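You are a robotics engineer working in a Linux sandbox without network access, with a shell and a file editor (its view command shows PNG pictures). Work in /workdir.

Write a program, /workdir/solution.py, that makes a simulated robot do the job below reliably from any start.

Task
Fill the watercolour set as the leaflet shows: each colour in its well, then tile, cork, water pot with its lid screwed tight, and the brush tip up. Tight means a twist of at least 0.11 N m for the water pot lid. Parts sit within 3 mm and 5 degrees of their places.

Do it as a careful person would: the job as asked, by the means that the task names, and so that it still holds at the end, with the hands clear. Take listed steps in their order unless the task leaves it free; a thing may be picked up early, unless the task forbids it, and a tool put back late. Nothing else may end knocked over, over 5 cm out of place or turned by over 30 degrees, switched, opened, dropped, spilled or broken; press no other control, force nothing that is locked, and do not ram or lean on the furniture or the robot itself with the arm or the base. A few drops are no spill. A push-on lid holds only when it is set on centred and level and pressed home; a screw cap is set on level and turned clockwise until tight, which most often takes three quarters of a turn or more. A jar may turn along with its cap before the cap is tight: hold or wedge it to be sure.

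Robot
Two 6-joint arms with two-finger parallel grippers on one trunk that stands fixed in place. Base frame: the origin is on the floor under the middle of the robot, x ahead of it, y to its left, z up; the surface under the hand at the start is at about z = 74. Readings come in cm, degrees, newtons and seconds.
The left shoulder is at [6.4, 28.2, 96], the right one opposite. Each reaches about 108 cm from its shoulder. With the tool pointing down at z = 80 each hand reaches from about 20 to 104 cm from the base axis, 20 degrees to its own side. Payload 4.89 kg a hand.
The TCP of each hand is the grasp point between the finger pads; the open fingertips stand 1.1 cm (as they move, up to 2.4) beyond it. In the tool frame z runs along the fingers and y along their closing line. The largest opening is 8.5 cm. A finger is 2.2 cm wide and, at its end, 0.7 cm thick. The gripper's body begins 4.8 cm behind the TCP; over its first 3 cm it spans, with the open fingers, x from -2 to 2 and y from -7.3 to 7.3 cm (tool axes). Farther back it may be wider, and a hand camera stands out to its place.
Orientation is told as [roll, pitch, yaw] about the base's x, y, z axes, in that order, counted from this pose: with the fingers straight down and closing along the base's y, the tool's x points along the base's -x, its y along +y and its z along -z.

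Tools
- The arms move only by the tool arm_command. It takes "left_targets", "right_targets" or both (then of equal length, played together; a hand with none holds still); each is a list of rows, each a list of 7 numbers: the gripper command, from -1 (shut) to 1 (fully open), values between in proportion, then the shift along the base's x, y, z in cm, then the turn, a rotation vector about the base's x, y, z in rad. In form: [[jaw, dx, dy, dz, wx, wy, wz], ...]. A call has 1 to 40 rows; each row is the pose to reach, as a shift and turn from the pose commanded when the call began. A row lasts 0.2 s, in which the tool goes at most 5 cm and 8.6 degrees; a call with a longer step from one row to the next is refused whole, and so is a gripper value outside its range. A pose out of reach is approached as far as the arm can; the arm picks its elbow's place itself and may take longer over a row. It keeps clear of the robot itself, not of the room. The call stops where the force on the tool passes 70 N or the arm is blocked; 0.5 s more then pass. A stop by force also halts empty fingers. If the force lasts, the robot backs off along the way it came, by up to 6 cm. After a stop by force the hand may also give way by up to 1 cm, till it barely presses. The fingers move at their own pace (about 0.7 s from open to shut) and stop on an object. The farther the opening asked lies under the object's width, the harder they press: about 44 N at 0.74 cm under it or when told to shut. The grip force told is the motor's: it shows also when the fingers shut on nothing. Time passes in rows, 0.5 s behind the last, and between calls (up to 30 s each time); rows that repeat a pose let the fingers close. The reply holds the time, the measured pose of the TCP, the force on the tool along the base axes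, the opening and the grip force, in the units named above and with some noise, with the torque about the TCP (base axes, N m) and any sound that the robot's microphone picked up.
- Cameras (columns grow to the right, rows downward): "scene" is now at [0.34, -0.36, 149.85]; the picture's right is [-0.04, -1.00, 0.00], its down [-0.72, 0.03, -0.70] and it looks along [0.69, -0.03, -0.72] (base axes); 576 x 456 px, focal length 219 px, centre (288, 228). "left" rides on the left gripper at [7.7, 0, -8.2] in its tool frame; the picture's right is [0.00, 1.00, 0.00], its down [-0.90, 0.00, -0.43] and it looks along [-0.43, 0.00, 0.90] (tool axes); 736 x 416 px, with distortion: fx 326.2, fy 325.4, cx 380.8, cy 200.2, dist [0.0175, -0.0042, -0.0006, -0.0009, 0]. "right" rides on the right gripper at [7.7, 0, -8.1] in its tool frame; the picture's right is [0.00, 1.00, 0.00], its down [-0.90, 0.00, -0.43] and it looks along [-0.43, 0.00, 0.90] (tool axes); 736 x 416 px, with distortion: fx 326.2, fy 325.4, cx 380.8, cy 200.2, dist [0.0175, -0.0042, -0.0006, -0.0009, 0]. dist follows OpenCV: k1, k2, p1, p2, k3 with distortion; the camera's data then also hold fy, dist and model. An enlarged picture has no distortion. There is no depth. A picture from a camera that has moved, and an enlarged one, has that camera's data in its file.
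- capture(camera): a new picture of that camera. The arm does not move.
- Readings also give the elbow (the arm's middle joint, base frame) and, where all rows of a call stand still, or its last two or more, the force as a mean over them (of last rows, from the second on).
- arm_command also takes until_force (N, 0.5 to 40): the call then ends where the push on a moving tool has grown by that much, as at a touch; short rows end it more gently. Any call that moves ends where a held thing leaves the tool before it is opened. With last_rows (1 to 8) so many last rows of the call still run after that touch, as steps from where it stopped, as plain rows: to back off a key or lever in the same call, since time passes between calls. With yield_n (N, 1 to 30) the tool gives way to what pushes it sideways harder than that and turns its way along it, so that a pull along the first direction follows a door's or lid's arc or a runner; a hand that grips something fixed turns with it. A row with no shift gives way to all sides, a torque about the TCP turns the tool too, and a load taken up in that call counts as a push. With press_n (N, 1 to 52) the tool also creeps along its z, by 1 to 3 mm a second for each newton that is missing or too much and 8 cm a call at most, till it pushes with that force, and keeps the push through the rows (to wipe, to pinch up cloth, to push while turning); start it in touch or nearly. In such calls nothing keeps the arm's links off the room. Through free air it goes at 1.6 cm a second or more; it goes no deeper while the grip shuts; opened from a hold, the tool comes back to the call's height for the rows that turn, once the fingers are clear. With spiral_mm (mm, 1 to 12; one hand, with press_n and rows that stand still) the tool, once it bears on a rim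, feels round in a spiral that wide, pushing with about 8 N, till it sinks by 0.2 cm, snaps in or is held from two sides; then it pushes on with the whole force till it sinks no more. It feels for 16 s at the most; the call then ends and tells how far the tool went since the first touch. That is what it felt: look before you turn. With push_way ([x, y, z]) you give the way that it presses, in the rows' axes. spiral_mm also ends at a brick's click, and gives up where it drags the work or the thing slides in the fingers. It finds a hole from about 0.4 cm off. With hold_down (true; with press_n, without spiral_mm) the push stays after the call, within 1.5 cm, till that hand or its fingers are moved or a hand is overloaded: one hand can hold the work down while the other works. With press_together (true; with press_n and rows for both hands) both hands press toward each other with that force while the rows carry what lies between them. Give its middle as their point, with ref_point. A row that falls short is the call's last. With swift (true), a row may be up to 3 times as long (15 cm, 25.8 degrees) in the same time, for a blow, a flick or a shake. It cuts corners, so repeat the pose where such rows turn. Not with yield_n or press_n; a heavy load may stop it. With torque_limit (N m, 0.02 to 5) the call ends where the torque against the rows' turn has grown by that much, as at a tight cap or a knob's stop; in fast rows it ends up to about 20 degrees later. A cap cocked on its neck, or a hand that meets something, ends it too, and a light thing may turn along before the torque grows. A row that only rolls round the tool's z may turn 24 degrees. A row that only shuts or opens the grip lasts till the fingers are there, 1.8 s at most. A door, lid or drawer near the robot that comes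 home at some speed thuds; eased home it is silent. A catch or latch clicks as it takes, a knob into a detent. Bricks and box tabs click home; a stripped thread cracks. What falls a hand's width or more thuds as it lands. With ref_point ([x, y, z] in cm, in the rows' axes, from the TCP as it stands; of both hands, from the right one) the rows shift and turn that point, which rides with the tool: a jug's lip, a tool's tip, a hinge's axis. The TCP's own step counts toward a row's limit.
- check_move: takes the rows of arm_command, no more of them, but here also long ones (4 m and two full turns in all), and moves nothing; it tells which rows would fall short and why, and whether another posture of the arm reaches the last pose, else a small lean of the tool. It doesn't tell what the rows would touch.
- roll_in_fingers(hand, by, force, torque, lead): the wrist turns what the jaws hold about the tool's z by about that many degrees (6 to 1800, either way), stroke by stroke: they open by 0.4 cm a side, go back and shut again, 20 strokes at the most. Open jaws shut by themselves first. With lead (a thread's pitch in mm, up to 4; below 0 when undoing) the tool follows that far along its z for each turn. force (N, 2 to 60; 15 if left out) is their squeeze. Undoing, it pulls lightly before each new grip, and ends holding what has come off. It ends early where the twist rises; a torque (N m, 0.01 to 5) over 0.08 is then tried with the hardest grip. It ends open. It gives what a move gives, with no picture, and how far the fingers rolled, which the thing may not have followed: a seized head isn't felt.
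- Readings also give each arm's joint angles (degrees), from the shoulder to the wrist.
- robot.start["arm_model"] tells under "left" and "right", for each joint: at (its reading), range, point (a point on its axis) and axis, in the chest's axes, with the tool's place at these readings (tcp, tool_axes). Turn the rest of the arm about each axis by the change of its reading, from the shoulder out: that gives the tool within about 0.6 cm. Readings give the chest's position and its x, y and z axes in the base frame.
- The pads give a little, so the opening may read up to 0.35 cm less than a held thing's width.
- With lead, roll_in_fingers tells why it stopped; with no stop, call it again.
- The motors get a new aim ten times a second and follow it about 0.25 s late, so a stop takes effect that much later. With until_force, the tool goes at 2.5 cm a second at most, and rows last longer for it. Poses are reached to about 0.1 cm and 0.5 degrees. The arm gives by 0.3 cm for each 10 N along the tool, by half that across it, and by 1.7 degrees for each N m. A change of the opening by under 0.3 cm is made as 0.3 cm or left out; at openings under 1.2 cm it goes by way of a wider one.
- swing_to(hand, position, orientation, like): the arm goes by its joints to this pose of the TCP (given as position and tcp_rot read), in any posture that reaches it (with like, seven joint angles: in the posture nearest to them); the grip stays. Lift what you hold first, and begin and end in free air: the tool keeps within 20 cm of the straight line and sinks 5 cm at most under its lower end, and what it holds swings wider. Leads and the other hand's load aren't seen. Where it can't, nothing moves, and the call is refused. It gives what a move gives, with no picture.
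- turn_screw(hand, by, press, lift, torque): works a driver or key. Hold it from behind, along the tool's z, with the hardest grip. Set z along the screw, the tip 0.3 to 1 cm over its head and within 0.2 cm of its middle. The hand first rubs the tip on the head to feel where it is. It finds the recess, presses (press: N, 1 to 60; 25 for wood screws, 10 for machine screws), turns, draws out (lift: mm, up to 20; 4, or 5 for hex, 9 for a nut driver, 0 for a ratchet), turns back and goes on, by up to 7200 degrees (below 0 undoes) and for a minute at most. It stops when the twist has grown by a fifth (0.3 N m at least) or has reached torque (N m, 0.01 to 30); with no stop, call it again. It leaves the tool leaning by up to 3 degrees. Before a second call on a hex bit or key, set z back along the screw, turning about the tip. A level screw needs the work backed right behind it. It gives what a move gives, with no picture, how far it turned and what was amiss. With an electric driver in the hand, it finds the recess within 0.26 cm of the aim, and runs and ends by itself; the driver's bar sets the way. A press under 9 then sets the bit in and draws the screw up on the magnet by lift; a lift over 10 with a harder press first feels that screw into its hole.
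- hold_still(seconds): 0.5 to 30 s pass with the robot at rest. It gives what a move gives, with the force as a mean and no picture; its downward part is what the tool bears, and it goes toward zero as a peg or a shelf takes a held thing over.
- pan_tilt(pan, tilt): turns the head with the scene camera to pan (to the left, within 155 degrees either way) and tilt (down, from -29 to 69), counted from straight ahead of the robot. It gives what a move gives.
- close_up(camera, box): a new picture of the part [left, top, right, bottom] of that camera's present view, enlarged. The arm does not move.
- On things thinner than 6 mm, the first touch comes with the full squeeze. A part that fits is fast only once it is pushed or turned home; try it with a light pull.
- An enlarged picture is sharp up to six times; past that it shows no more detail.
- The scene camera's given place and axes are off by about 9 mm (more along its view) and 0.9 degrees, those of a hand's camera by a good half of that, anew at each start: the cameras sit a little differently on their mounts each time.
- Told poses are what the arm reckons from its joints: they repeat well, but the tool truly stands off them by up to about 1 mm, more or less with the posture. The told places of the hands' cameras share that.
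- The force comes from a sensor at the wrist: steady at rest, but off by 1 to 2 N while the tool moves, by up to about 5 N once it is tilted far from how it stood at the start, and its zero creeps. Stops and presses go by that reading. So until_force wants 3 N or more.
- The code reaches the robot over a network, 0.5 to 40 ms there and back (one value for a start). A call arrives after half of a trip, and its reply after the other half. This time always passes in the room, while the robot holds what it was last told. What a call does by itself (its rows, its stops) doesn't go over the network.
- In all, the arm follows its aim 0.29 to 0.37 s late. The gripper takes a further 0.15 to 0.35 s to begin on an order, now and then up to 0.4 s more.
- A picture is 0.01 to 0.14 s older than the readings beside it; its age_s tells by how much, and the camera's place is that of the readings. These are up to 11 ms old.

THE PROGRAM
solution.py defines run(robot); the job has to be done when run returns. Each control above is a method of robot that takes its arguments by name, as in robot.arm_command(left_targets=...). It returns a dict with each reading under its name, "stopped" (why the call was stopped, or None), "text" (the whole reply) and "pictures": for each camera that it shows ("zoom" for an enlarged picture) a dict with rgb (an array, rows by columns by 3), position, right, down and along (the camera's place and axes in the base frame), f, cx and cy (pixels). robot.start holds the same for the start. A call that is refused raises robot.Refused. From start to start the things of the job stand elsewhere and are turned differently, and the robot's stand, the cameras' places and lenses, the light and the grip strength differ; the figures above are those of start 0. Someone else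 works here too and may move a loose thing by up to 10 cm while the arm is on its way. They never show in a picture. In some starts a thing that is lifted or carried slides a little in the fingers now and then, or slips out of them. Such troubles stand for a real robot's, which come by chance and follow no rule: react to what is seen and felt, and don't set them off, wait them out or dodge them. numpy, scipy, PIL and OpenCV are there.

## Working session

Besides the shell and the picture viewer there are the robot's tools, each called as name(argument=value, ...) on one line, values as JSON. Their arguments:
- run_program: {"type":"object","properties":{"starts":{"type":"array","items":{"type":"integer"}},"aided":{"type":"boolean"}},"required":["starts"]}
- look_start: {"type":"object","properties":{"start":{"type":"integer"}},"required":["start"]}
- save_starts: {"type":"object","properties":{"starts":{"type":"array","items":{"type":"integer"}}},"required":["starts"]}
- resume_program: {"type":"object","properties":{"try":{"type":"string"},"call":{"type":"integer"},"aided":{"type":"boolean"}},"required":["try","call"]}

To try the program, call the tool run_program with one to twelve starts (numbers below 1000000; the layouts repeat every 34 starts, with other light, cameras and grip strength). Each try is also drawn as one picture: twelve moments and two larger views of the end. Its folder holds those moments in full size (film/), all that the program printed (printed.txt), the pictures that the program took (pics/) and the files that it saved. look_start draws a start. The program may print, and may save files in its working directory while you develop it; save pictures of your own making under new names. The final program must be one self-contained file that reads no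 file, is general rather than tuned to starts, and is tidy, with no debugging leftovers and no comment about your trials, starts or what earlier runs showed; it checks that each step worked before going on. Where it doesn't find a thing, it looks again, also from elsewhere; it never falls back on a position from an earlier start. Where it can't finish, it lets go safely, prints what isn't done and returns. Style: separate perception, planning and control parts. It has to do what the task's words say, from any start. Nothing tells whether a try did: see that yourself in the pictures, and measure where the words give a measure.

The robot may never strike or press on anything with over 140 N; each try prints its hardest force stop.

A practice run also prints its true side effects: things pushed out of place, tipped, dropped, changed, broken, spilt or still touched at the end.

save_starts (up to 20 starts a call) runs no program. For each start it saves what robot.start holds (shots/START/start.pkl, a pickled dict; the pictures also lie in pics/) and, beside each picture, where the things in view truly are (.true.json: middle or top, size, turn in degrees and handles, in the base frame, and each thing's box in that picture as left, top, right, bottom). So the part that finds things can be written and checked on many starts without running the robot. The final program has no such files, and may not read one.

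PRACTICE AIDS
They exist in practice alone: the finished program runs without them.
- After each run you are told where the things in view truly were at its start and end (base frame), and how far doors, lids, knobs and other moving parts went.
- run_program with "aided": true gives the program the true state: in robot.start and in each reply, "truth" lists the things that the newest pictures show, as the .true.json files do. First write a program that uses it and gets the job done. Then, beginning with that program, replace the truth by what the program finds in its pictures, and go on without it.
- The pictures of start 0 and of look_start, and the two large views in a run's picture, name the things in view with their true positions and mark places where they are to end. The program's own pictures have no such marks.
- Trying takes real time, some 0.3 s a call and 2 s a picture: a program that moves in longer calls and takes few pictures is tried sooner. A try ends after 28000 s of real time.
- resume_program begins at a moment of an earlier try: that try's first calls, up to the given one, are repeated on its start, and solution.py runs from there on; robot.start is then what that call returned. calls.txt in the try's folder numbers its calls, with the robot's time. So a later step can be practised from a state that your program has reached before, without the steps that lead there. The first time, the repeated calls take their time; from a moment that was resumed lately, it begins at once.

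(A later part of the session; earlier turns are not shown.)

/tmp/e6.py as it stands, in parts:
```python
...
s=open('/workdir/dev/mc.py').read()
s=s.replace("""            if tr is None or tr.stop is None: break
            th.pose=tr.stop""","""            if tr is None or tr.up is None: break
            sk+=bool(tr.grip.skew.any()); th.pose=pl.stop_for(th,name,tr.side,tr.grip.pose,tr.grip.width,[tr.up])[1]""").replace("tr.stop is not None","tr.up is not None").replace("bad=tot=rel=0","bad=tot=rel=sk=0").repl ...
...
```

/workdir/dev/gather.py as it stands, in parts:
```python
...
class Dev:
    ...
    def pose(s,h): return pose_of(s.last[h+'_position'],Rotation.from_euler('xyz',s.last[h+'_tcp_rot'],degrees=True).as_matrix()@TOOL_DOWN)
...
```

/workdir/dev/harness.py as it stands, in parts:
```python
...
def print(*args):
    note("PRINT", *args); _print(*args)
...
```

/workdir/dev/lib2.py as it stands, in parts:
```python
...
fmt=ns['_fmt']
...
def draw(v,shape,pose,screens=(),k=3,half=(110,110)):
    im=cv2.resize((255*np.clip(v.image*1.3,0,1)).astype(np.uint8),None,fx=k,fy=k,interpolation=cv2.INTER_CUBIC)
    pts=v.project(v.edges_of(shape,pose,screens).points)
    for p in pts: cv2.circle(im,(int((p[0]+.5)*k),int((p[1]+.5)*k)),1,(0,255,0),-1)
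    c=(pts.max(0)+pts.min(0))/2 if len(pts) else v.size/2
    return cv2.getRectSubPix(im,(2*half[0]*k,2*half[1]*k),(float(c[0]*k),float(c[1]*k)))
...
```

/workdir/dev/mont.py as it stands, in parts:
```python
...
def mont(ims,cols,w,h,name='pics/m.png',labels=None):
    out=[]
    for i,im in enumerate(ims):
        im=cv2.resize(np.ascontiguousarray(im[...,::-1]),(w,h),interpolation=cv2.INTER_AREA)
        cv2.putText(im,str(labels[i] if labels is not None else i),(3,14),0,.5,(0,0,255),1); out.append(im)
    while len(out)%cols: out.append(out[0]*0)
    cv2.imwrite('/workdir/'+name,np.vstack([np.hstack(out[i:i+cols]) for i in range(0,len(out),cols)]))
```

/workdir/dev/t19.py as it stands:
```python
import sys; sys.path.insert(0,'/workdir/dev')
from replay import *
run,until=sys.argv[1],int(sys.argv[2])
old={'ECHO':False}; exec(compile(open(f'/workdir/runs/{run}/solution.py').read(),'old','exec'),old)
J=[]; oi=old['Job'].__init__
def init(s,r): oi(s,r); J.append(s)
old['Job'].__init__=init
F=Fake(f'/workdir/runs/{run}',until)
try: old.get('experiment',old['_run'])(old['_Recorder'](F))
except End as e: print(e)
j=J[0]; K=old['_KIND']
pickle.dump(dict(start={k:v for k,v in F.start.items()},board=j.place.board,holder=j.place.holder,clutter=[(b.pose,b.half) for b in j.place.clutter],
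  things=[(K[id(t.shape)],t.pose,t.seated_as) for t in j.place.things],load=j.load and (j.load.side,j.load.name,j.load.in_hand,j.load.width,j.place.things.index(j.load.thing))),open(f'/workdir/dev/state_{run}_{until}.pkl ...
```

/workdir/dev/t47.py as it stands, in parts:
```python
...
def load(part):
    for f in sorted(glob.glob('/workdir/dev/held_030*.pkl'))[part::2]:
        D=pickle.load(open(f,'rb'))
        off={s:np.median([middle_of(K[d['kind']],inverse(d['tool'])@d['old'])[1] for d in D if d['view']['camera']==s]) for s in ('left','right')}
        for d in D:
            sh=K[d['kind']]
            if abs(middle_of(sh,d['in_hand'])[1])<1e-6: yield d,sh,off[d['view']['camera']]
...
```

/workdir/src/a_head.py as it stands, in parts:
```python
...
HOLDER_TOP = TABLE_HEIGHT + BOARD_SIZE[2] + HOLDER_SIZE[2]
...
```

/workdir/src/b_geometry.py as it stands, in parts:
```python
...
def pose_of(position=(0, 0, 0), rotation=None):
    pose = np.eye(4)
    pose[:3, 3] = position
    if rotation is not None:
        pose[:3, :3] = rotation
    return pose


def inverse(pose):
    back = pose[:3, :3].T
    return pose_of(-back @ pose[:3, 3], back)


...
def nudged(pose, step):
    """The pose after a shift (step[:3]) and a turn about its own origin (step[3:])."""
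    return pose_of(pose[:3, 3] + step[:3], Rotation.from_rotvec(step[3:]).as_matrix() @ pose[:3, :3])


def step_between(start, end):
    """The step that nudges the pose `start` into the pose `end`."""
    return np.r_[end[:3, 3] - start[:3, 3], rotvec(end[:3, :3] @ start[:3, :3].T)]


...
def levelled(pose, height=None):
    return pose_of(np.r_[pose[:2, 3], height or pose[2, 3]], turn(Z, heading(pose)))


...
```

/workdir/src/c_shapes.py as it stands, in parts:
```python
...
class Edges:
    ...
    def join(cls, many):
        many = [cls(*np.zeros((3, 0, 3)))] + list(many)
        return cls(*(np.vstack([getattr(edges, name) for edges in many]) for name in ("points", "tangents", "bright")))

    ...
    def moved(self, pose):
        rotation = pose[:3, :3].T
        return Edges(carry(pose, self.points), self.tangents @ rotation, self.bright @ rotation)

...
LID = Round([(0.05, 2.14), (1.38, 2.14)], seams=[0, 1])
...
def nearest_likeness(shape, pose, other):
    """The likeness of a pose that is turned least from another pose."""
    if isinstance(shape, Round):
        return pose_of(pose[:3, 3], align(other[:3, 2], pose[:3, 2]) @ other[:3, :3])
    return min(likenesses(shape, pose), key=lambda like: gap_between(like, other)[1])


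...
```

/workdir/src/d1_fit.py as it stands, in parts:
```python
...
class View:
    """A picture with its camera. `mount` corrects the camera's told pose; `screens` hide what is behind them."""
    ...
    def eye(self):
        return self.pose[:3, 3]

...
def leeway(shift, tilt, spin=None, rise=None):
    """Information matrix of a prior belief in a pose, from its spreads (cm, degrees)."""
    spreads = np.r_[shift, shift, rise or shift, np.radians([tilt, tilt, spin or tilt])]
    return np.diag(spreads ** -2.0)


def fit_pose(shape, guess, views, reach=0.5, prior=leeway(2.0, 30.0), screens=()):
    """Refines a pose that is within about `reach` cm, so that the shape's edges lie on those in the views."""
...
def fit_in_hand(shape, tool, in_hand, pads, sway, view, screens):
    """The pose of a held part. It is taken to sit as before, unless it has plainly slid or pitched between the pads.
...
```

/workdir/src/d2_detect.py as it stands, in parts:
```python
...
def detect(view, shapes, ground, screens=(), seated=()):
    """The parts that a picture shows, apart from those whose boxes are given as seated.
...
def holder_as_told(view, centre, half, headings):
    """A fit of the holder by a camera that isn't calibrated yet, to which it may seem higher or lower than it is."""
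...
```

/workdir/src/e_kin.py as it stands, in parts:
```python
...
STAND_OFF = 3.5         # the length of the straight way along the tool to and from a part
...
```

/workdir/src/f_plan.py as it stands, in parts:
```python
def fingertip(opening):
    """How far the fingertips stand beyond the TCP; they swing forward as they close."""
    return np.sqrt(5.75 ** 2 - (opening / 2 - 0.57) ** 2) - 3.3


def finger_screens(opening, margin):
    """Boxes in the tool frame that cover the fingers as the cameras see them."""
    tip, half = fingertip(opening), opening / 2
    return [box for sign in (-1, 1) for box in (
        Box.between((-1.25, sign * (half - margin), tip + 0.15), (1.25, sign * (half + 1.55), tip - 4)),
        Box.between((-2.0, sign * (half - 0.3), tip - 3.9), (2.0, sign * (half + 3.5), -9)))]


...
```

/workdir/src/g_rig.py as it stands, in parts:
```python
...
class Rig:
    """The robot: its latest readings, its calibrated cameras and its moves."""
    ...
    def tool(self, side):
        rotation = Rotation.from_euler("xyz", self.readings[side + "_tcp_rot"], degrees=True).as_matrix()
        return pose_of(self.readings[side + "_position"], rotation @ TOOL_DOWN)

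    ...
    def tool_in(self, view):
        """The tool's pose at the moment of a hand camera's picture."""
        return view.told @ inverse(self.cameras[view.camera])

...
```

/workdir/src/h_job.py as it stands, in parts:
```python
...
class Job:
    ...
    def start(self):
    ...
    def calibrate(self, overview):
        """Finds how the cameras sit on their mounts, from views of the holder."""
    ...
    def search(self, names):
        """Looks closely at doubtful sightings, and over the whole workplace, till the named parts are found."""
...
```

View /workdir/pics/m.png

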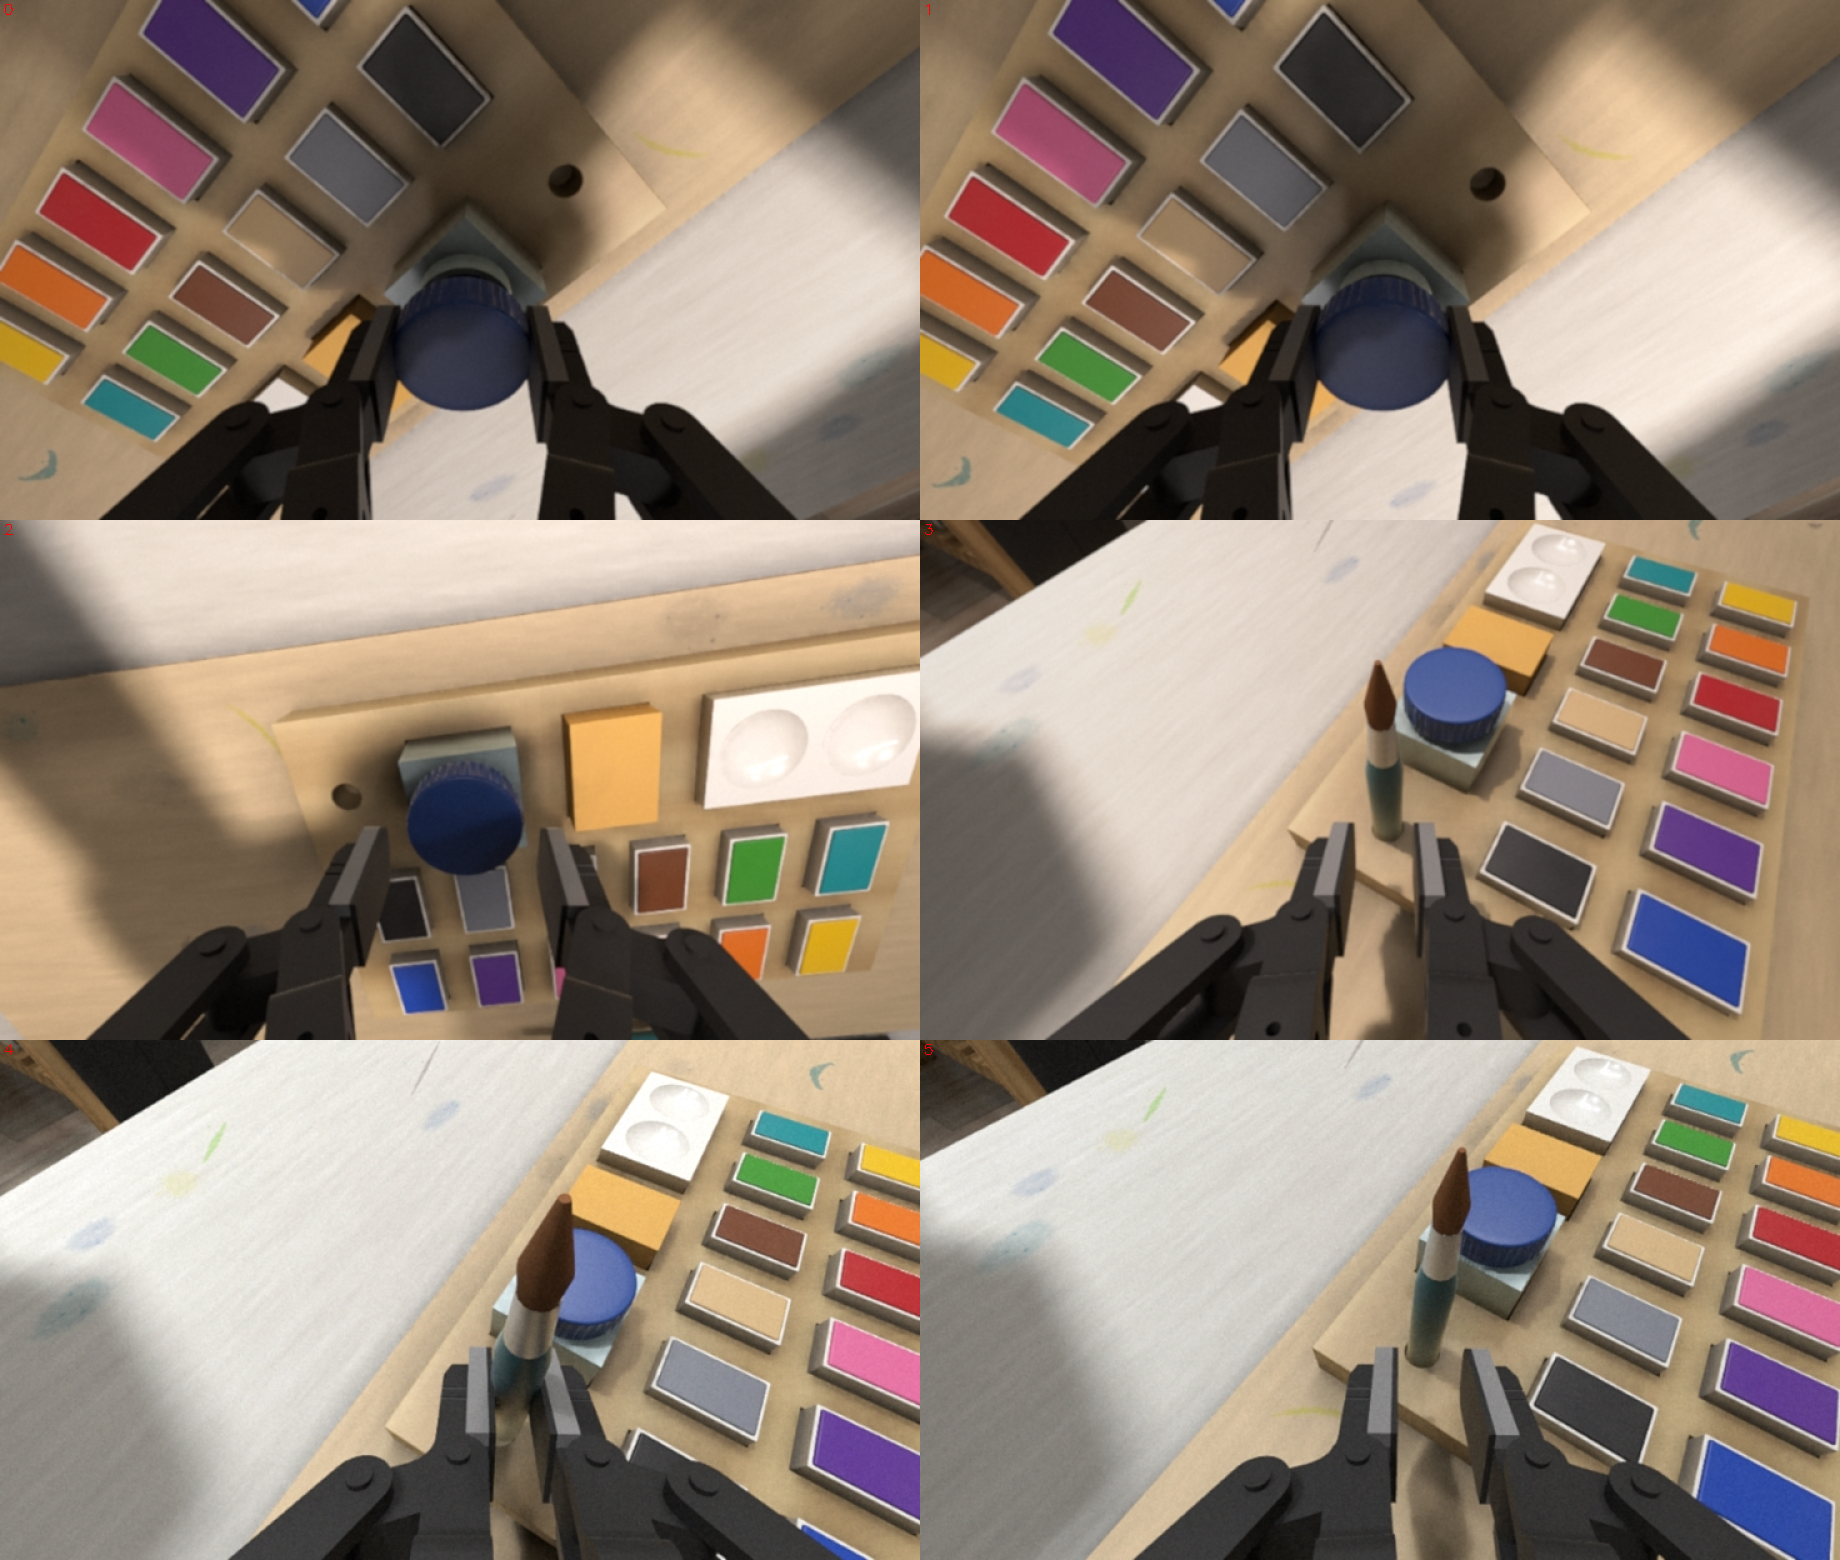

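save_starts(starts=[4017])

```text
shots/4017: start.pkl, pics/000_scene.true.json, pics/000_right.true.json, pics/000_left.true.json
```

```bash
cd /workdir; awk '/transfer lid/{f=1} f{print} /transfer brush/{if(f) exit}' runs/031_start3031/notes.txt | cut -c1-230; ls runs/033_start4017/pics | grep png | sort -n | head -40 | tr '\n' ' '; head -45 runs/033_start4017/calls.txt | tr '\n' ';'
```

```text
324: transfer lid right 3.57 6.08 4.28 <97.5,-39.4,77.7 h174 z[0.17, -0.02, -0.99]> [0.00 0.00 1.00] [0.00 0.00 0.00]
326: last look [0.98 0.96 0.72] 1.00 [0.4 0.2 0.2mm -0.1 -0.1 -0.0d]
328: gripped 4.29 4.28 20.70 [-0.3 -0.3 0.0mm -0.3 -0.1 0.2d]
329: stop <85.1,-36.0,74.9 h-90 z[0.0, 0.0, 1.0]>
331: in hand [0.86] [0.5 0.1 -0.2mm -0.2 -0.4 0.0d] [-0.04 0.01]
332:   text arm_command stopped in row 13 (right hand): the force on the tool changed by as much as was asked; the commanded pose now lies on the row's line, as far along as the tool got
338: inspect lid(85.11,-35.97,75.57 h-90 t0) [0.92 0.94] lid(85.07,-35.98,75.56 h155 t2)
338: colours [[8 beige] [8 black]]
338: transfer lid right 1.14 6.08 4.28 <85.1,-36.0,77.4 h-175 z[-0.04, -0.01, -1.0]> None [0.00 0.00 0.00]
340: last look [0.88 0.97 0.96] 0.96 [0.1 -0.3 0.1mm 0.0 -0.2 -0.0d]
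342: gripped 4.29 4.28 20.40 [-0.7 0.2 0.3mm -0.1 -0.1 0.0d]
345: in hand [0.78] [0.4 0.0 -0.1mm -0.2 -0.2 0.0d] [-0.04 0.01]
345: holder [0.96] [0.1 -0.4 0.8mm 0.1 -0.0 0.0d]
345: pot [0.94] [0.2 -0.1 0.0mm 0.0 -0.0 -0.1d]
346:   text arm_command stopped in row 13 (right hand): the force on the tool changed by as much as was asked; the commanded pose now lies on the row's line, as far along as the tool got
346: down [0.10 -0.40 0.80] [0.1 -0.2 9.8mm -0.1 -0.2 -0.1d]
347: spiral {} [-0.90 2.10 7.20] [-0.2 0.4 3.9mm -0.1 -0.4 -0.1d]
348: stroke <74.0,-18.7,82.3 h-160 z[-0.01, -0.0, -1.0]> [0.40 0.20 3.80] 0.04
349: stroke <74.0,-18.7,82.2 h85 z[0.0, 0.01, -1.0]> [-0.20 1.80 3.90] 0.04
350: stroke <74.0,-18.7,82.2 h50 z[0.0, 0.01, -1.0]> [-0.20 -0.20 3.10] 0.03
354: stroke <74.0,-18.7,82.3 h-22 z[-0.0, 0.01, -1.0]> [0.40 0.00 0.30] 0.00
355: stroke <74.0,-18.6,82.2 h-136 z[0.01, -0.0, -1.0]> [0.20 0.00 3.70] 0.02
356: stroke <74.1,-18.7,82.1 h108 z[-0.0, -0.0, -1.0]> [0.00 0.20 3.60] 0.03
357:   text arm_command stopped in row 11 (right hand): the torque grew by the amount asked; the commanded pose is now the measured one
358: twist 0.09 [-2.70 -1.10 13.30] <74.0,-18.7,82.1 h77 z[-0.01, -0.0, -1.0]>
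359: twist 0.10 [-3.10 -1.40 13.00] <74.0,-18.7,82.1 h77 z[-0.0, -0.0, -1.0]>
360: twist 0.14 [-2.40 -1.10 11.50] <74.0,-18.7,82.1 h75 z[-0.01, -0.0, -1.0]>
361: twist 0.14 [-2.50 -1.30 11.00] <74.0,-18.7,82.0 h74 z[-0.01, -0.0, -1.0]>
362: twist 0.14 [-2.00 -1.00 10.90] <74.0,-18.7,82.0 h74 z[-0.01, -0.0, -1.0]>
363: twist 0.14 [-1.40 -1.20 11.70] <74.0,-18.7,82.0 h72 z[-0.0, -0.0, -1.0]>
364: twist 0.09 [-2.80 -1.20 12.60] <74.0,-18.7,82.0 h71 z[-0.01, -0.0, -1.0]>
365: twist 0.11 [-1.90 -0.90 10.70] <74.0,-18.7,81.9 h70 z[-0.0, -0.0, -1.0]>
366: twist 0.12 [-1.90 -1.10 10.20] <74.1,-18.6,81.9 h69 z[-0.01, 0.0, -1.0]>
367: twist 0.10 [-1.80 -0.80 10.60] <74.1,-18.6,81.8 h68 z[-0.01, -0.0, -1.0]>
368: twist 0.15 [-2.30 1.20 12.80] <74.1,-18.6,81.8 h68 z[-0.01, -0.0, -1.0]>
369: twist 0.17 [-2.50 -1.10 13.40] <74.1,-18.6,81.8 h66 z[-0.01, -0.0, -1.0]>
370: twist 0.18 [-3.00 -0.70 12.90] <74.0,-18.6,81.8 h66 z[-0.01, -0.0, -1.0]>
371: twist 0.19 [-2.30 -0.70 10.60] <74.0,-18.7,81.8 h65 z[-0.01, -0.0, -1.0]>
371: held twist [0.17 0.18 0.19]
374: holder [0.93] [1.1 0.5 -0.7mm -0.0 -0.1 0.0d]
374: seated lid 0.80 0.91 [-0.3 0.1 0.0mm 0.0 -0.0 -0.0d] [-0.2 0.4 0.4mm 1.4 -0.0 0.0d]
378: inspect brush(95.30,-12.71,76.08 h-2 t88) [0.82 0.92] brush(94.88,-12.92,76.41 h0 t90)
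378: colours [[8 beige] [8 black]]
378: transfer brush right 11.33 3.07 1.27 <94.9,-11.5,77.7 h-90 z[-0.0, 0.56, -0.83]> None [0.00 0.00 0.00]
000_left.png 000_right.png 000_scene.png 005_scene.png 006_zoom.png 007_zoom.png 009_scene.png 010_zoom.png 011_zoom.png 012_zoom.png 013_zoom.png 014_zoom.png 015_zoom.png 018_zoom.png 020_zoom.png 023_zoom.png 025_zoom.png 028_zoom.png 032_zoom.png 034_zoom.png 036_zoom.png 039_zoom.png 041_zoom.png 044_zoom.png 046_zoom.png 050_zoom.png 053_zoom.png 055_zoom.png 062_right.png 067_right.png 071_zoom.png 074_zoom.png 076_zoom.png 082_left.png 087_left.png 091_zoom.png 093_zoom.png 096_zoom.png 102_right.png 106_right.png 1 2.6 s arm_command;2 5.7 s arm_command;3 6.8 s pan_tilt;4 6.8 s capture;5 6.9 s close_up;6 6.9 s close_up;7 9.8 s pan_tilt;8 9.8 s capture;9 9.8 s close_up;10 9.9 s close_up;11 10.1 s close_up;12 10.1 s close_up;13 10.2 s close_up;14 10.4 s close_up;15 16.7 s arm_command;16 16.7 s close_up;17 20.0 s arm_command;18 20.0 s close_up;19 23.9 s arm_command;20 23.9 s close_up;21 27.8 s arm_command;22 27.8 s close_up;23 30.5 s arm_command;24 30.5 s close_up;25 34.8 s arm_command;26 39.7 s arm_command;27 39.7 s close_up;28 42.2 s arm_command;29 42.2 s close_up;30 44.5 s arm_command;31 44.5 s close_up;32 49.6 s arm_command;33 49.6 s close_up;34 52.1 s arm_command;35 52.1 s close_up;36 65.8 s arm_command;37 65.8 s close_up;38 68.0 s arm_command;39 68.1 s close_up;40 72.4 s arm_command;41 76.1 s arm_command;42 76.2 s close_up;43 79.0 s arm_command;44 79.1 s close_up;45 81.2 s arm_command;
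```

```bash
cd /workdir && cat > dev/t54.py <<'EOF'
from lib2 import *
import json
d='/workdir/runs/033_start4017/pics/'
def pic(n):
    f=glob.glob(d+f'{n:03d}_*.png')[0]; j=json.load(open(f[:-4]+'.json')); j['rgb']=cv2.imread(f)[...,::-1].copy(); return j
class R: start=pickle.load(open('/workdir/shots/4017/start.pkl','rb'))
rig=Rig(R)
if __name__=='__main__':
  views=[View(pic(n),'right',np.eye(4)) for n in (18,20,23,25,28)]
  c=np.array([79.6,-12,HOLDER_TOP])
  fits=[holder_as_told(v,c,(3,3),[-3,0,3]) for v in views]; print([round(f.support,2) for f in fits])
  h,m=calibrate(views,fits,levelled(fits[0].pose)); print(fmt(h),h[:3,3]); pickle.dump((h,m),open('/tmp/cal4017.pkl','wb'))
h,m=pickle.load(open('/tmp/cal4017.pkl','rb')); rig.mounts.update(m)
if __name__=='__main__':
  vs=[View(pic(n),'right',m['right']) for n in (389,391,393)]
  S=detect(vs[0],[LID],lambda p:74.9); print([(fmt(s.pose),s.support) for s in S])
  f=fit_pose(LID,S[0].pose,vs,.3); print(fmt(f.pose),f.pose[:3,3],f.supports)
  t=rig.tool_in(vs[2])@pose_of(Z*STAND_OFF); ih=inverse(t)@f.pose; print('grasp tool',fmt(t),'in hand',ih[:3,3],ih[:3,2])
  ims=[]
  for n in (399,401):
    v=View(pic(n),'right',m['right']); tool=rig.tool_in(v); v.screens=[b.moved(tool) for b in finger_screens(4.28,-.06)]
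    print(n,'tool',tool[:3,3],tool[:3,2])
    fit=fit_in_hand(LID,tool,ih,Z*(fingertip(4.28)-.6),.02,v,[]); p=nearest_likeness(LID,inverse(tool)@fit.pose,ih); print(' fit',fit.support,fmt(step_between(ih,p)),'world',fit.pose[:3,3],fit.pose[:3,2])
    ims.append(draw(v,LID,fit.pose,k=5,half=(70,80)))
    best=max((fit_pose(LID,tool@nudged(ih,np.r_[x,0,z,0,np.radians(a),0]),[v],.15,leeway(.3,4)) for x in(-.3,0,.3) for z in (-.3,0,.3) for a in(-4,0,4)),key=lambda f:f.support)
    p=nearest_likeness(LID,inverse(tool)@best.pose,ih); print(' free',best.support,fmt(step_between(ih,p)))
    ims.append(draw(v,LID,best.pose,k=5,half=(70,80)))
    ih=inverse(tool)@fit.pose
  mont(ims,4,480,550)
EOF
cd dev && python3 t54.py
```

```text
[0.86, 0.92, 0.98, 0.93, 0.9]
<79.7,-12.0,77.1 h0 z[0.0, 0.0, 1.0]> [ 79.68434381 -11.99227312  77.11931059]
[('<85.1,-36.1,74.9 h119 z[0.01, 0.02, 1.0]>', 0.8971028327941895)]
<85.1,-36.1,74.9 h117 z[0.01, 0.02, 1.0]> [ 85.12244376 -36.10317724  74.92331448] [0.8853065371513367, 0.8999999761581421, 0.9357086420059204]
grasp tool <85.1,-36.0,77.5 h-179 z[0.0, -0.02, -1.0]> in hand [ 0.0180726  -0.00371007  2.57344292] [-9.88248452e-03  7.04564469e-04 -9.99950919e-01]
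399 tool [ 74.28994037 -18.73130215  84.06343497] [-3.21633395e-03 -1.29295157e-04 -9.99994819e-01]
 fit 0.8082300424575806 [-1.1 -0.2 -5.8mm 0.0 -0.6 -0.0d] world [ 74.23580235 -18.65023773  82.07066914] [ 0.00317075 -0.0016436   0.99999362]
 free 0.7960382699966431 [-1.1 -0.3 -5.8mm 0.2 -0.6 -0.0d]
401 tool [ 74.28510405 -18.72251084  83.64918675] [-2.80612975e-03 -5.09145540e-04 -9.99995933e-01]
 fit 0.7319210767745972 [-0.1 -0.1 0.0mm 0.0 0.0 0.0d] world [ 74.22968252 -18.63255074  81.65185675] [ 0.0017941  -0.00152033  0.99999723]
 free 0.7701171636581421 [0.2 -0.1 -0.2mm 0.2 0.4 0.0d]
```

View /workdir/pics/m.png

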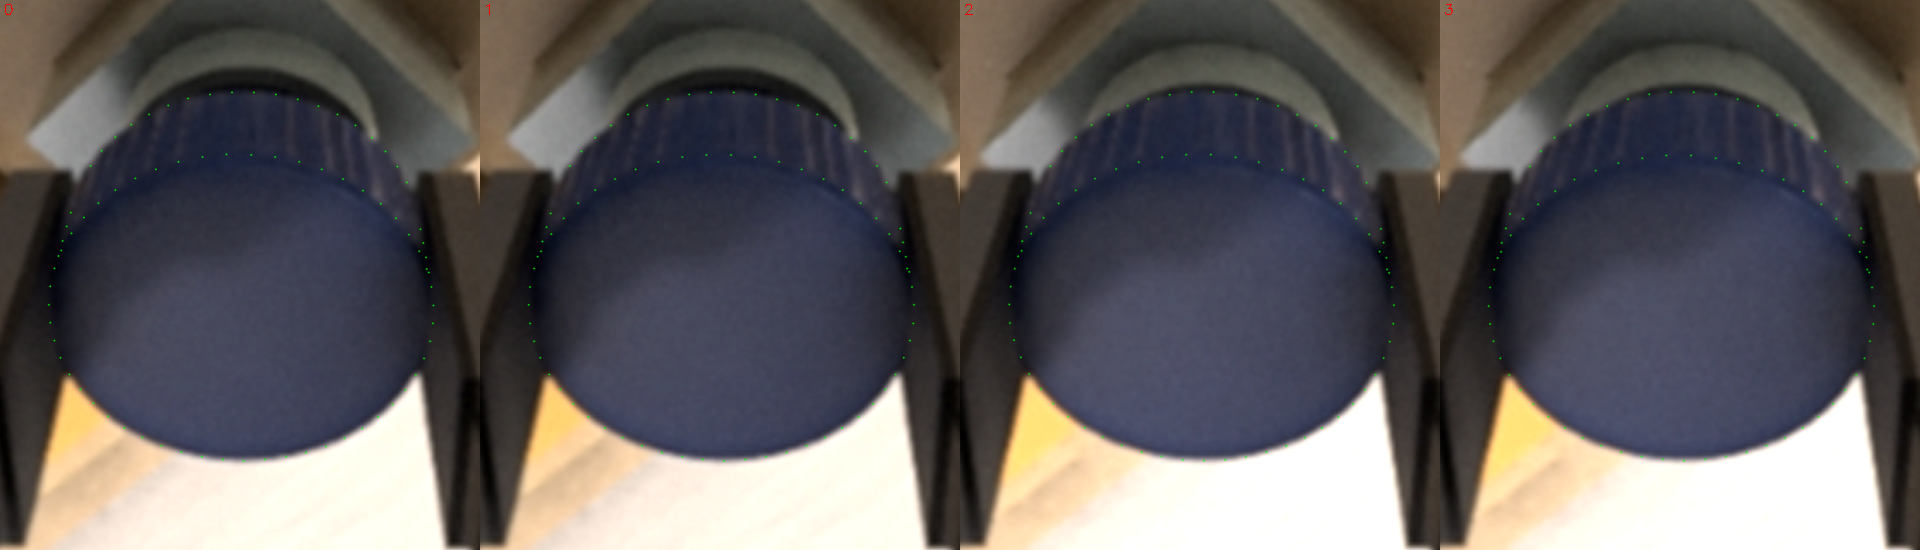

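```bash
cd /workdir && cat > dev/t55.py <<'EOF'
import glob,pickle,re,sys,numpy as np
for d in sorted(sum((glob.glob(f'/workdir/runs/{r}_*') for r in sys.argv[1:]),[])):
    L=pickle.load(open(d+'/log.pkl','rb'))['calls']; N=open(d+'/notes.txt').read()
    tw=[(int(a),float(b)) for a,b in re.findall(r'^(\d+): twist (\S+)',N,flags=re.M)]
    if not tw: continue
    side='right' if 'right_targets' in L[tw[0][0]-1][1] else 'left'
    hz=float(re.search(r'holder \[\S+\s+\S+ (\S+)\] \S+ board',N).group(1))
    def tips(i): return 10*(L[i-1][2][side+'_position'][2]-2.23-(hz+2.3))
    print(d[-13:].replace('_start',' '),side[0],'grip',L[tw[0][0]-1][2][side+'_grasp_force'],f'z0 {tips(tw[0][0]-1):.1f}|',' '.join(f'{round(100*t)}@{tips(i):.1f}' for i,t in tw))
EOF
python3 dev/t55.py 020 021 022 030 031
```

```text
/020 120 r grip 25.2 z0 3.6| 6@3.4 14@3.4 17@3.4 17@3.4 18@3.4 18@3.4
/020 121 r grip 25.4 z0 2.8| 9@2.7 10@2.7 11@2.8 13@2.7 14@2.7 15@2.7 16@2.7 18@2.7 18@2.7 19@2.7
/020 123 r grip 36.8 z0 2.4| 8@2.2 9@2.3 12@2.3 14@2.2 14@2.2 16@2.2 17@2.2 17@2.2 18@2.2 20@2.2
/020 124 r grip 17.3 z0 3.1| 7@2.8 12@2.9 14@2.8 15@2.8 15@2.6 16@2.6 16@2.5 16@2.5 14@2.5 15@2.3 17@2.3 17@2.2 18@2.1 3@1.2 7@0.8 19@0.8 15@0.4 19@0.3
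/020 125 r grip 17.4 z0 3.4| 4@3.2 10@3.2 11@3.2 13@3.1 12@3.1 13@3.1 17@3.1 18@3.1 19@3.1
/020 126 r grip 22.2 z0 3.6| 11@3.4 11@3.3 12@3.3 12@3.3 13@3.3 14@3.3 14@3.3 17@3.3 16@3.3 18@3.3 20@3.3
/020 128 r grip 25.0 z0 4.2| 4@3.9 14@4.0 15@4.0 14@4.0 16@4.0 16@4.0 18@4.0 17@4.0 18@4.0
/021 129 r grip 30.9 z0 3.2| 10@3.0 11@3.0 12@3.0 13@3.0 13@3.0 14@3.0 15@3.0 14@3.0 17@2.9 19@2.9 19@2.9
/021 130 r grip 31.3 z0 5.6| 11@5.2 12@5.3 13@5.2 12@5.2 16@5.2 17@5.2 18@5.2 18@5.2
/021 131 r grip 21.5 z0 2.7| 14@2.5 14@2.5 15@2.5 16@2.5 17@2.5 18@2.5 19@2.7
/021 132 r grip 33.6 z0 3.5| 10@3.4 12@3.4 16@3.4 16@3.4 17@3.4 19@3.4 18@3.3
/021 133 r grip 25.4 z0 3.6| 4@3.2 5@3.2 11@3.2 10@3.2 10@3.2 10@3.2 16@3.2 16@3.2 19@3.1 20@3.2
/021 134 r grip 23.8 z0 2.5| 3@2.3 8@2.3 8@2.3 7@2.3 11@2.3 11@2.3 12@2.3 15@2.3 13@2.3 15@2.3 17@2.3 17@2.2 18@2.2 18@2.2
/021 135 r grip 26.5 z0 2.2| 9@2.1 11@2.1 10@2.1 12@2.0 12@2.0 13@2.0 14@2.0 16@2.0 16@2.0 17@2.0 17@2.0 19@2.0
/022 122 r grip 40.4 z0 2.9| 14@2.7 15@2.7 14@2.7 16@2.7 15@2.7 16@2.7 17@2.7 17@2.7 17@2.7 20@2.7
/022 136 r grip 18.0 z0 5.9| 3@5.8 12@5.8 13@5.8 14@5.8 15@5.8 18@5.8 19@5.8 17@5.7
/022 137 r grip 38.7 z0 4.2| 11@4.0 12@4.0 15@4.0 16@4.0 17@4.0 16@4.0 18@4.0 19@4.0
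/022 138 r grip 30.1 z0 3.1| 3@2.9 8@3.0 7@3.0 10@3.0 13@3.0 15@3.0 15@3.0 15@3.0 17@3.0 17@2.9 17@2.9 18@2.9 18@2.9
/022 139 r grip 22.0 z0 5.2| 7@5.1 11@5.1 15@5.1 17@5.1 16@5.0 16@5.0 18@5.0 20@5.0
/022 140 r grip 36.4 z0 3.6| 5@3.2 11@3.3 13@3.2 13@3.3 13@3.3 15@3.2 16@3.2 17@3.2 17@3.2 17@3.2 19@3.2
/022 144 r grip 25.9 z0 3.5| 10@3.4 9@3.4 12@3.4 11@3.4 15@3.3 15@3.4 16@3.3 17@3.3 19@3.3 19@3.3
/022 145 r grip 28.9 z0 2.9| 13@2.7 15@2.8 17@2.8 17@2.8 19@2.8
030 3002 r grip 42.8 z0 4.6| 1@4.2 3@4.3 8@4.3 13@4.2 14@4.2 15@4.3 16@4.2 17@4.2 18@4.2 18@4.2
030 3009 r grip 42.7 z0 5.2| 13@5.0 13@5.0 11@5.0 13@5.0 13@5.0 17@5.0 18@5.0 20@5.0
030 3011 r grip 40.2 z0 0.4| 4@0.2 10@0.2 9@0.2 16@0.2 13@0.2 16@0.1 17@0.1 16@0.1 18@0.1 19@0.1
030 3012 r grip 25.1 z0 5.8| 6@5.5 11@5.5 13@5.2 11@5.2 16@5.2 16@5.2 16@5.2 18@5.1 18@5.1 18@5.1
030 3013 r grip 23.5 z0 3.0| 7@2.8 11@2.9 12@2.8 13@2.8 13@2.8 15@2.8 14@2.8 14@2.8 15@2.8 17@2.8 18@2.8 17@2.8 19@2.8
030 3014 r grip 25.2 z0 3.2| 12@2.6 12@2.6 16@2.6 12@2.6 15@2.6 16@2.6 18@2.6 19@2.6
030 3015 r grip 23.4 z0 3.6| 3@3.3 11@3.4 12@3.4 14@3.4 15@3.4 15@3.3 15@3.3 18@3.3 17@3.3 18@3.3
030 3016 r grip 29.8 z0 3.3| 10@3.1 10@3.2 12@3.0 14@3.0 17@3.0 17@3.0 18@3.0 18@3.0
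030 3017 r grip 38.9 z0 5.3| 10@5.2 14@5.2 15@5.1 15@5.2 16@5.1 17@5.1 17@5.1 18@5.1 19@5.1
030 3018 r grip 37.0 z0 3.1| 14@2.9 14@2.9 14@2.9 14@2.9 15@2.9 17@2.9 16@2.9 16@2.9 18@2.9 19@2.9
030 3019 r grip 31.3 z0 4.1| 14@3.9 14@3.9 15@3.9 17@3.9 18@3.9 18@3.9
030 3020 r grip 21.7 z0 2.8| 8@2.6 11@2.6 12@2.6 13@2.6 12@2.6 13@2.6 14@2.6 15@2.6 15@2.6 17@2.6 19@2.6 18@2.5
031 3021 r grip 23.9 z0 2.2| 12@1.9 14@1.9 15@1.9 16@1.9 16@1.9 17@1.9 17@1.8 18@1.8 17@1.8 19@1.8
031 3022 r grip 32.2 z0 3.5| 11@3.3 13@3.3 13@3.3 14@3.3 16@3.3 15@3.3 16@3.3 17@3.3 19@3.3 19@3.3
031 3023 r grip 20.5 z0 4.5| 7@4.3 13@4.3 12@4.3 14@4.3 13@4.3 14@4.3 14@4.3 15@4.3 19@4.3 18@4.3 20@4.3
031 3024 r grip 18.8 z0 3.0| 11@2.8 12@2.9 12@2.8 14@2.8 16@2.8 17@2.8 18@2.8 18@2.8
031 3025 r grip 32.0 z0 4.6| 12@4.4 10@4.5 12@4.4 15@4.4 14@4.4 16@4.4 14@4.4 17@4.4 16@4.4 18@4.4 21@4.4
031 3026 r grip 31.7 z0 3.0| 3@2.7 11@2.8 11@2.8 12@2.8 12@2.8 12@2.8 14@2.7 15@2.7 15@2.7 15@2.7 16@2.7 16@2.7 16@2.7 19@2.7 19@2.7
031 3027 r grip 32.1 z0 4.6| 9@4.4 9@4.4 10@4.4 11@4.4 14@4.4 14@4.4 15@4.4 16@4.4 16@4.4 18@4.4 19@4.3
031 3028 r grip 25.2 z0 4.0| 9@3.9 10@3.9 10@3.9 12@3.9 13@3.9 14@3.9 14@3.8 16@3.8 16@3.8 17@3.8 18@3.8 17@3.8 18@3.8
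031 3029 r grip 42.0 z0 3.1| 9@3.0 9@3.0 11@3.0 11@2.9 13@2.9 14@2.9 16@2.9 15@2.9 15@2.9 15@2.9 16@2.9 14@2.9 17@2.9 16@2.9 18@2.9 20@2.8
031 3030 r grip 26.3 z0 4.4| 10@4.3 9@4.3 10@4.3 9@4.2 13@4.2 14@4.2 15@4.2 17@4.2 15@4.2 17@4.2 16@4.2 18@4.2 20@4.2
031 3031 r grip 17.9 z0 5.0| 9@4.8 10@4.8 14@4.7 14@4.4 14@4.4 14@4.0 9@3.6 11@3.3 12@3.0 10@2.6 15@2.5 17@2.5 18@2.3 19@2.3
031 3032 r grip 29.8 z0 2.9| 13@2.6 13@2.6 15@2.6 15@2.6 17@2.6 17@2.6 18@2.6 18@2.6
```

```bash
cd /workdir && cat > solution.py <<'EOF'
import numpy as np
def show(tag, r):
    print(tag, r["right_position"], r["right_tcp_rot"], r["right_contact_force"], r["right_moment"], r["right_grip_width"], r["right_grasp_force"], r.get("stopped"))
def run(robot):
    show("start", robot.start)
    shut, opened = 2 * 3.38 / 8.52 - 1, 2 * 5.5 / 8.52 - 1
    robot.capture(camera="right")
    s = robot.capture(camera="scene")["pictures"]["scene"]
    p = np.array([74.3, -18.5, 80.0]) - s["position"]
    u, v = s["f"] * (p @ s["right"]) / (p @ s["along"]) + s["cx"], s["f"] * (p @ s["down"]) / (p @ s["along"]) + s["cy"]
    robot.close_up(camera="scene", box=[int(u - 36), int(v - 28), int(u + 36), int(v + 29)])
    show("open", robot.arm_command(right_targets=[[opened, 0, 0, 0, 0, 0, 0]] * 3))
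    robot.capture(camera="right")
    show("down", robot.arm_command(right_targets=[[opened, 0, 0, 0.1 * k, 0, 0, np.radians(7.5 * k)] for k in range(1, 9)] + [[opened, 0, 0, 0.8, 0, 0, np.radians(60)]] * 2))
    show("shut", robot.arm_command(right_targets=[[shut, 0, 0, 0, 0, 0, 0]] * 3))
    for _ in range(5):
        show("turn", robot.arm_command(right_targets=[[shut, 0, 0, 0, 0, 0, -np.radians(3 * k)] for k in range(1, 11)], press_n=4.0, torque_limit=0.088))
EOF
```

```text
(no output)
```

resume_program(try="033_start4017", call=379)

```text
start 4017: the program ran to its end; ended at 728 s after 12 calls; force stops 0; side effects: pan lid is still touched; picture: runs/035_start4017/film.png
truly, at the start (base frame, cm): pan holder middle [79.6, -12.0, 76.0], turned -90.0 degrees; yellow paint pan middle [58.0, -38.1, 74.8], turned 83.0 degrees; orange paint pan middle [82.2, 25.2, 75.7], turned -131.0 degrees; pink paint pan middle [61.6, -8.1, 74.8], turned -3.0 degrees; purple paint pan middle [58.1, -29.0, 74.8], turned -174.0 degrees; blue paint pan middle [66.3, 17.3, 74.8], turned -180.0 degrees; teal paint pan middle [80.6, 8.0, 75.7], turned -94.0 degrees; green paint pan middle [71.6, -43.1, 75.7], turned 39.0 degrees; brown paint pan middle [89.2, 20.9, 75.7], turned -9.0 degrees; beige paint pan middle [78.6, -51.7, 75.7], turned -173.0 degrees; grey paint pan middle [84.8, -30.6, 75.7], turned 53.0 degrees; black paint pan middle [74.1, 26.2, 75.7], turned -19.0 degrees; mixing tile middle [92.0, 11.7, 75.7], turned -129.0 degrees; cork dabbing block middle [96.6, 2.5, 76.0], turned -13.0 degrees; square water pot middle [100.5, -48.7, 76.6], turned 169.0 degrees; pocket brush middle [94.9, -12.7, 76.4], turned 0.0 degrees
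truly, at the end (base frame, cm): pan holder middle [79.9, -11.9, 76.0], turned -90.0 degrees; yellow paint pan middle [86.2, -0.9, 77.2], turned 90.0 degrees; orange paint pan middle [86.2, -5.3, 77.2], turned -90.0 degrees; red paint pan middle [86.2, -9.7, 77.2], turned 90.0 degrees; pink paint pan middle [86.2, -14.1, 77.2], turned -90.0 degrees; purple paint pan middle [86.3, -18.5, 77.2], turned -90.0 degrees; blue paint pan middle [86.3, -22.9, 77.2], turned -90.0 degrees; teal paint pan middle [80.6, -0.9, 77.2], turned -90.0 degrees; green paint pan middle [80.6, -5.3, 77.2], turned 90.0 degrees; brown paint pan middle [80.6, -9.7, 77.2], turned -90.0 degrees; beige paint pan middle [80.6, -14.1, 77.2], turned -90.0 degrees; grey paint pan middle [80.7, -18.5, 77.2], turned 90.0 degrees; black paint pan middle [80.7, -22.9, 77.2], turned -90.0 degrees; mixing tile middle [74.2, -3.8, 77.2], turned 90.0 degrees; cork dabbing block middle [74.2, -12.2, 77.5], turned -90.0 degrees; square water pot middle [74.3, -18.5, 78.4], turned 179.0 degrees
start [74.41, -18.45, 81.69] [0.0, 1.5, -7.5] [-1.1, -0.9, 12.1] [-0.27, -0.05, 0.23] 4.24 32.2 None
open [74.4, -18.45, 81.69] [0.0, 1.5, -7.5] [-0.1, -0.3, -0.1] [0.05, 0.01, 0.01] 5.52 0.0 None
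down [74.34, -18.49, 81.96] [0.5, 1.9, 52.0] [-0.1, 0.0, -0.5] [-0.02, 0.04, 0.0] 5.52 0.2 None
shut [74.34, -18.5, 81.96] [0.5, 1.9, 52.0] [-0.1, 0.2, -0.6] [-0.03, 0.05, 0.0] 4.28 33.3 None
turn [74.33, -18.48, 81.93] [0.5, 1.9, 22.2] [-1.7, -0.5, 3.9] [0.05, 0.03, 0.02] 4.28 33.7 None
turn [74.31, -18.45, 81.91] [0.5, 1.8, -7.8] [-0.1, -0.1, 2.3] [0.02, 0.06, 0.03] 4.28 33.2 None
turn [74.3, -18.46, 81.89] [0.5, 1.8, -37.8] [-1.0, -0.9, 4.2] [0.02, 0.08, 0.03] 4.28 33.5 None
turn [74.3, -18.47, 81.87] [0.6, 1.9, -67.7] [-0.2, -0.8, 3.1] [-0.02, 0.03, 0.03] 4.28 32.9 None
turn [74.32, -18.47, 81.84] [0.4, 2.0, -97.7] [-1.6, 0.0, 5.1] [0.05, -0.07, 0.03] 4.28 32.9 None
```

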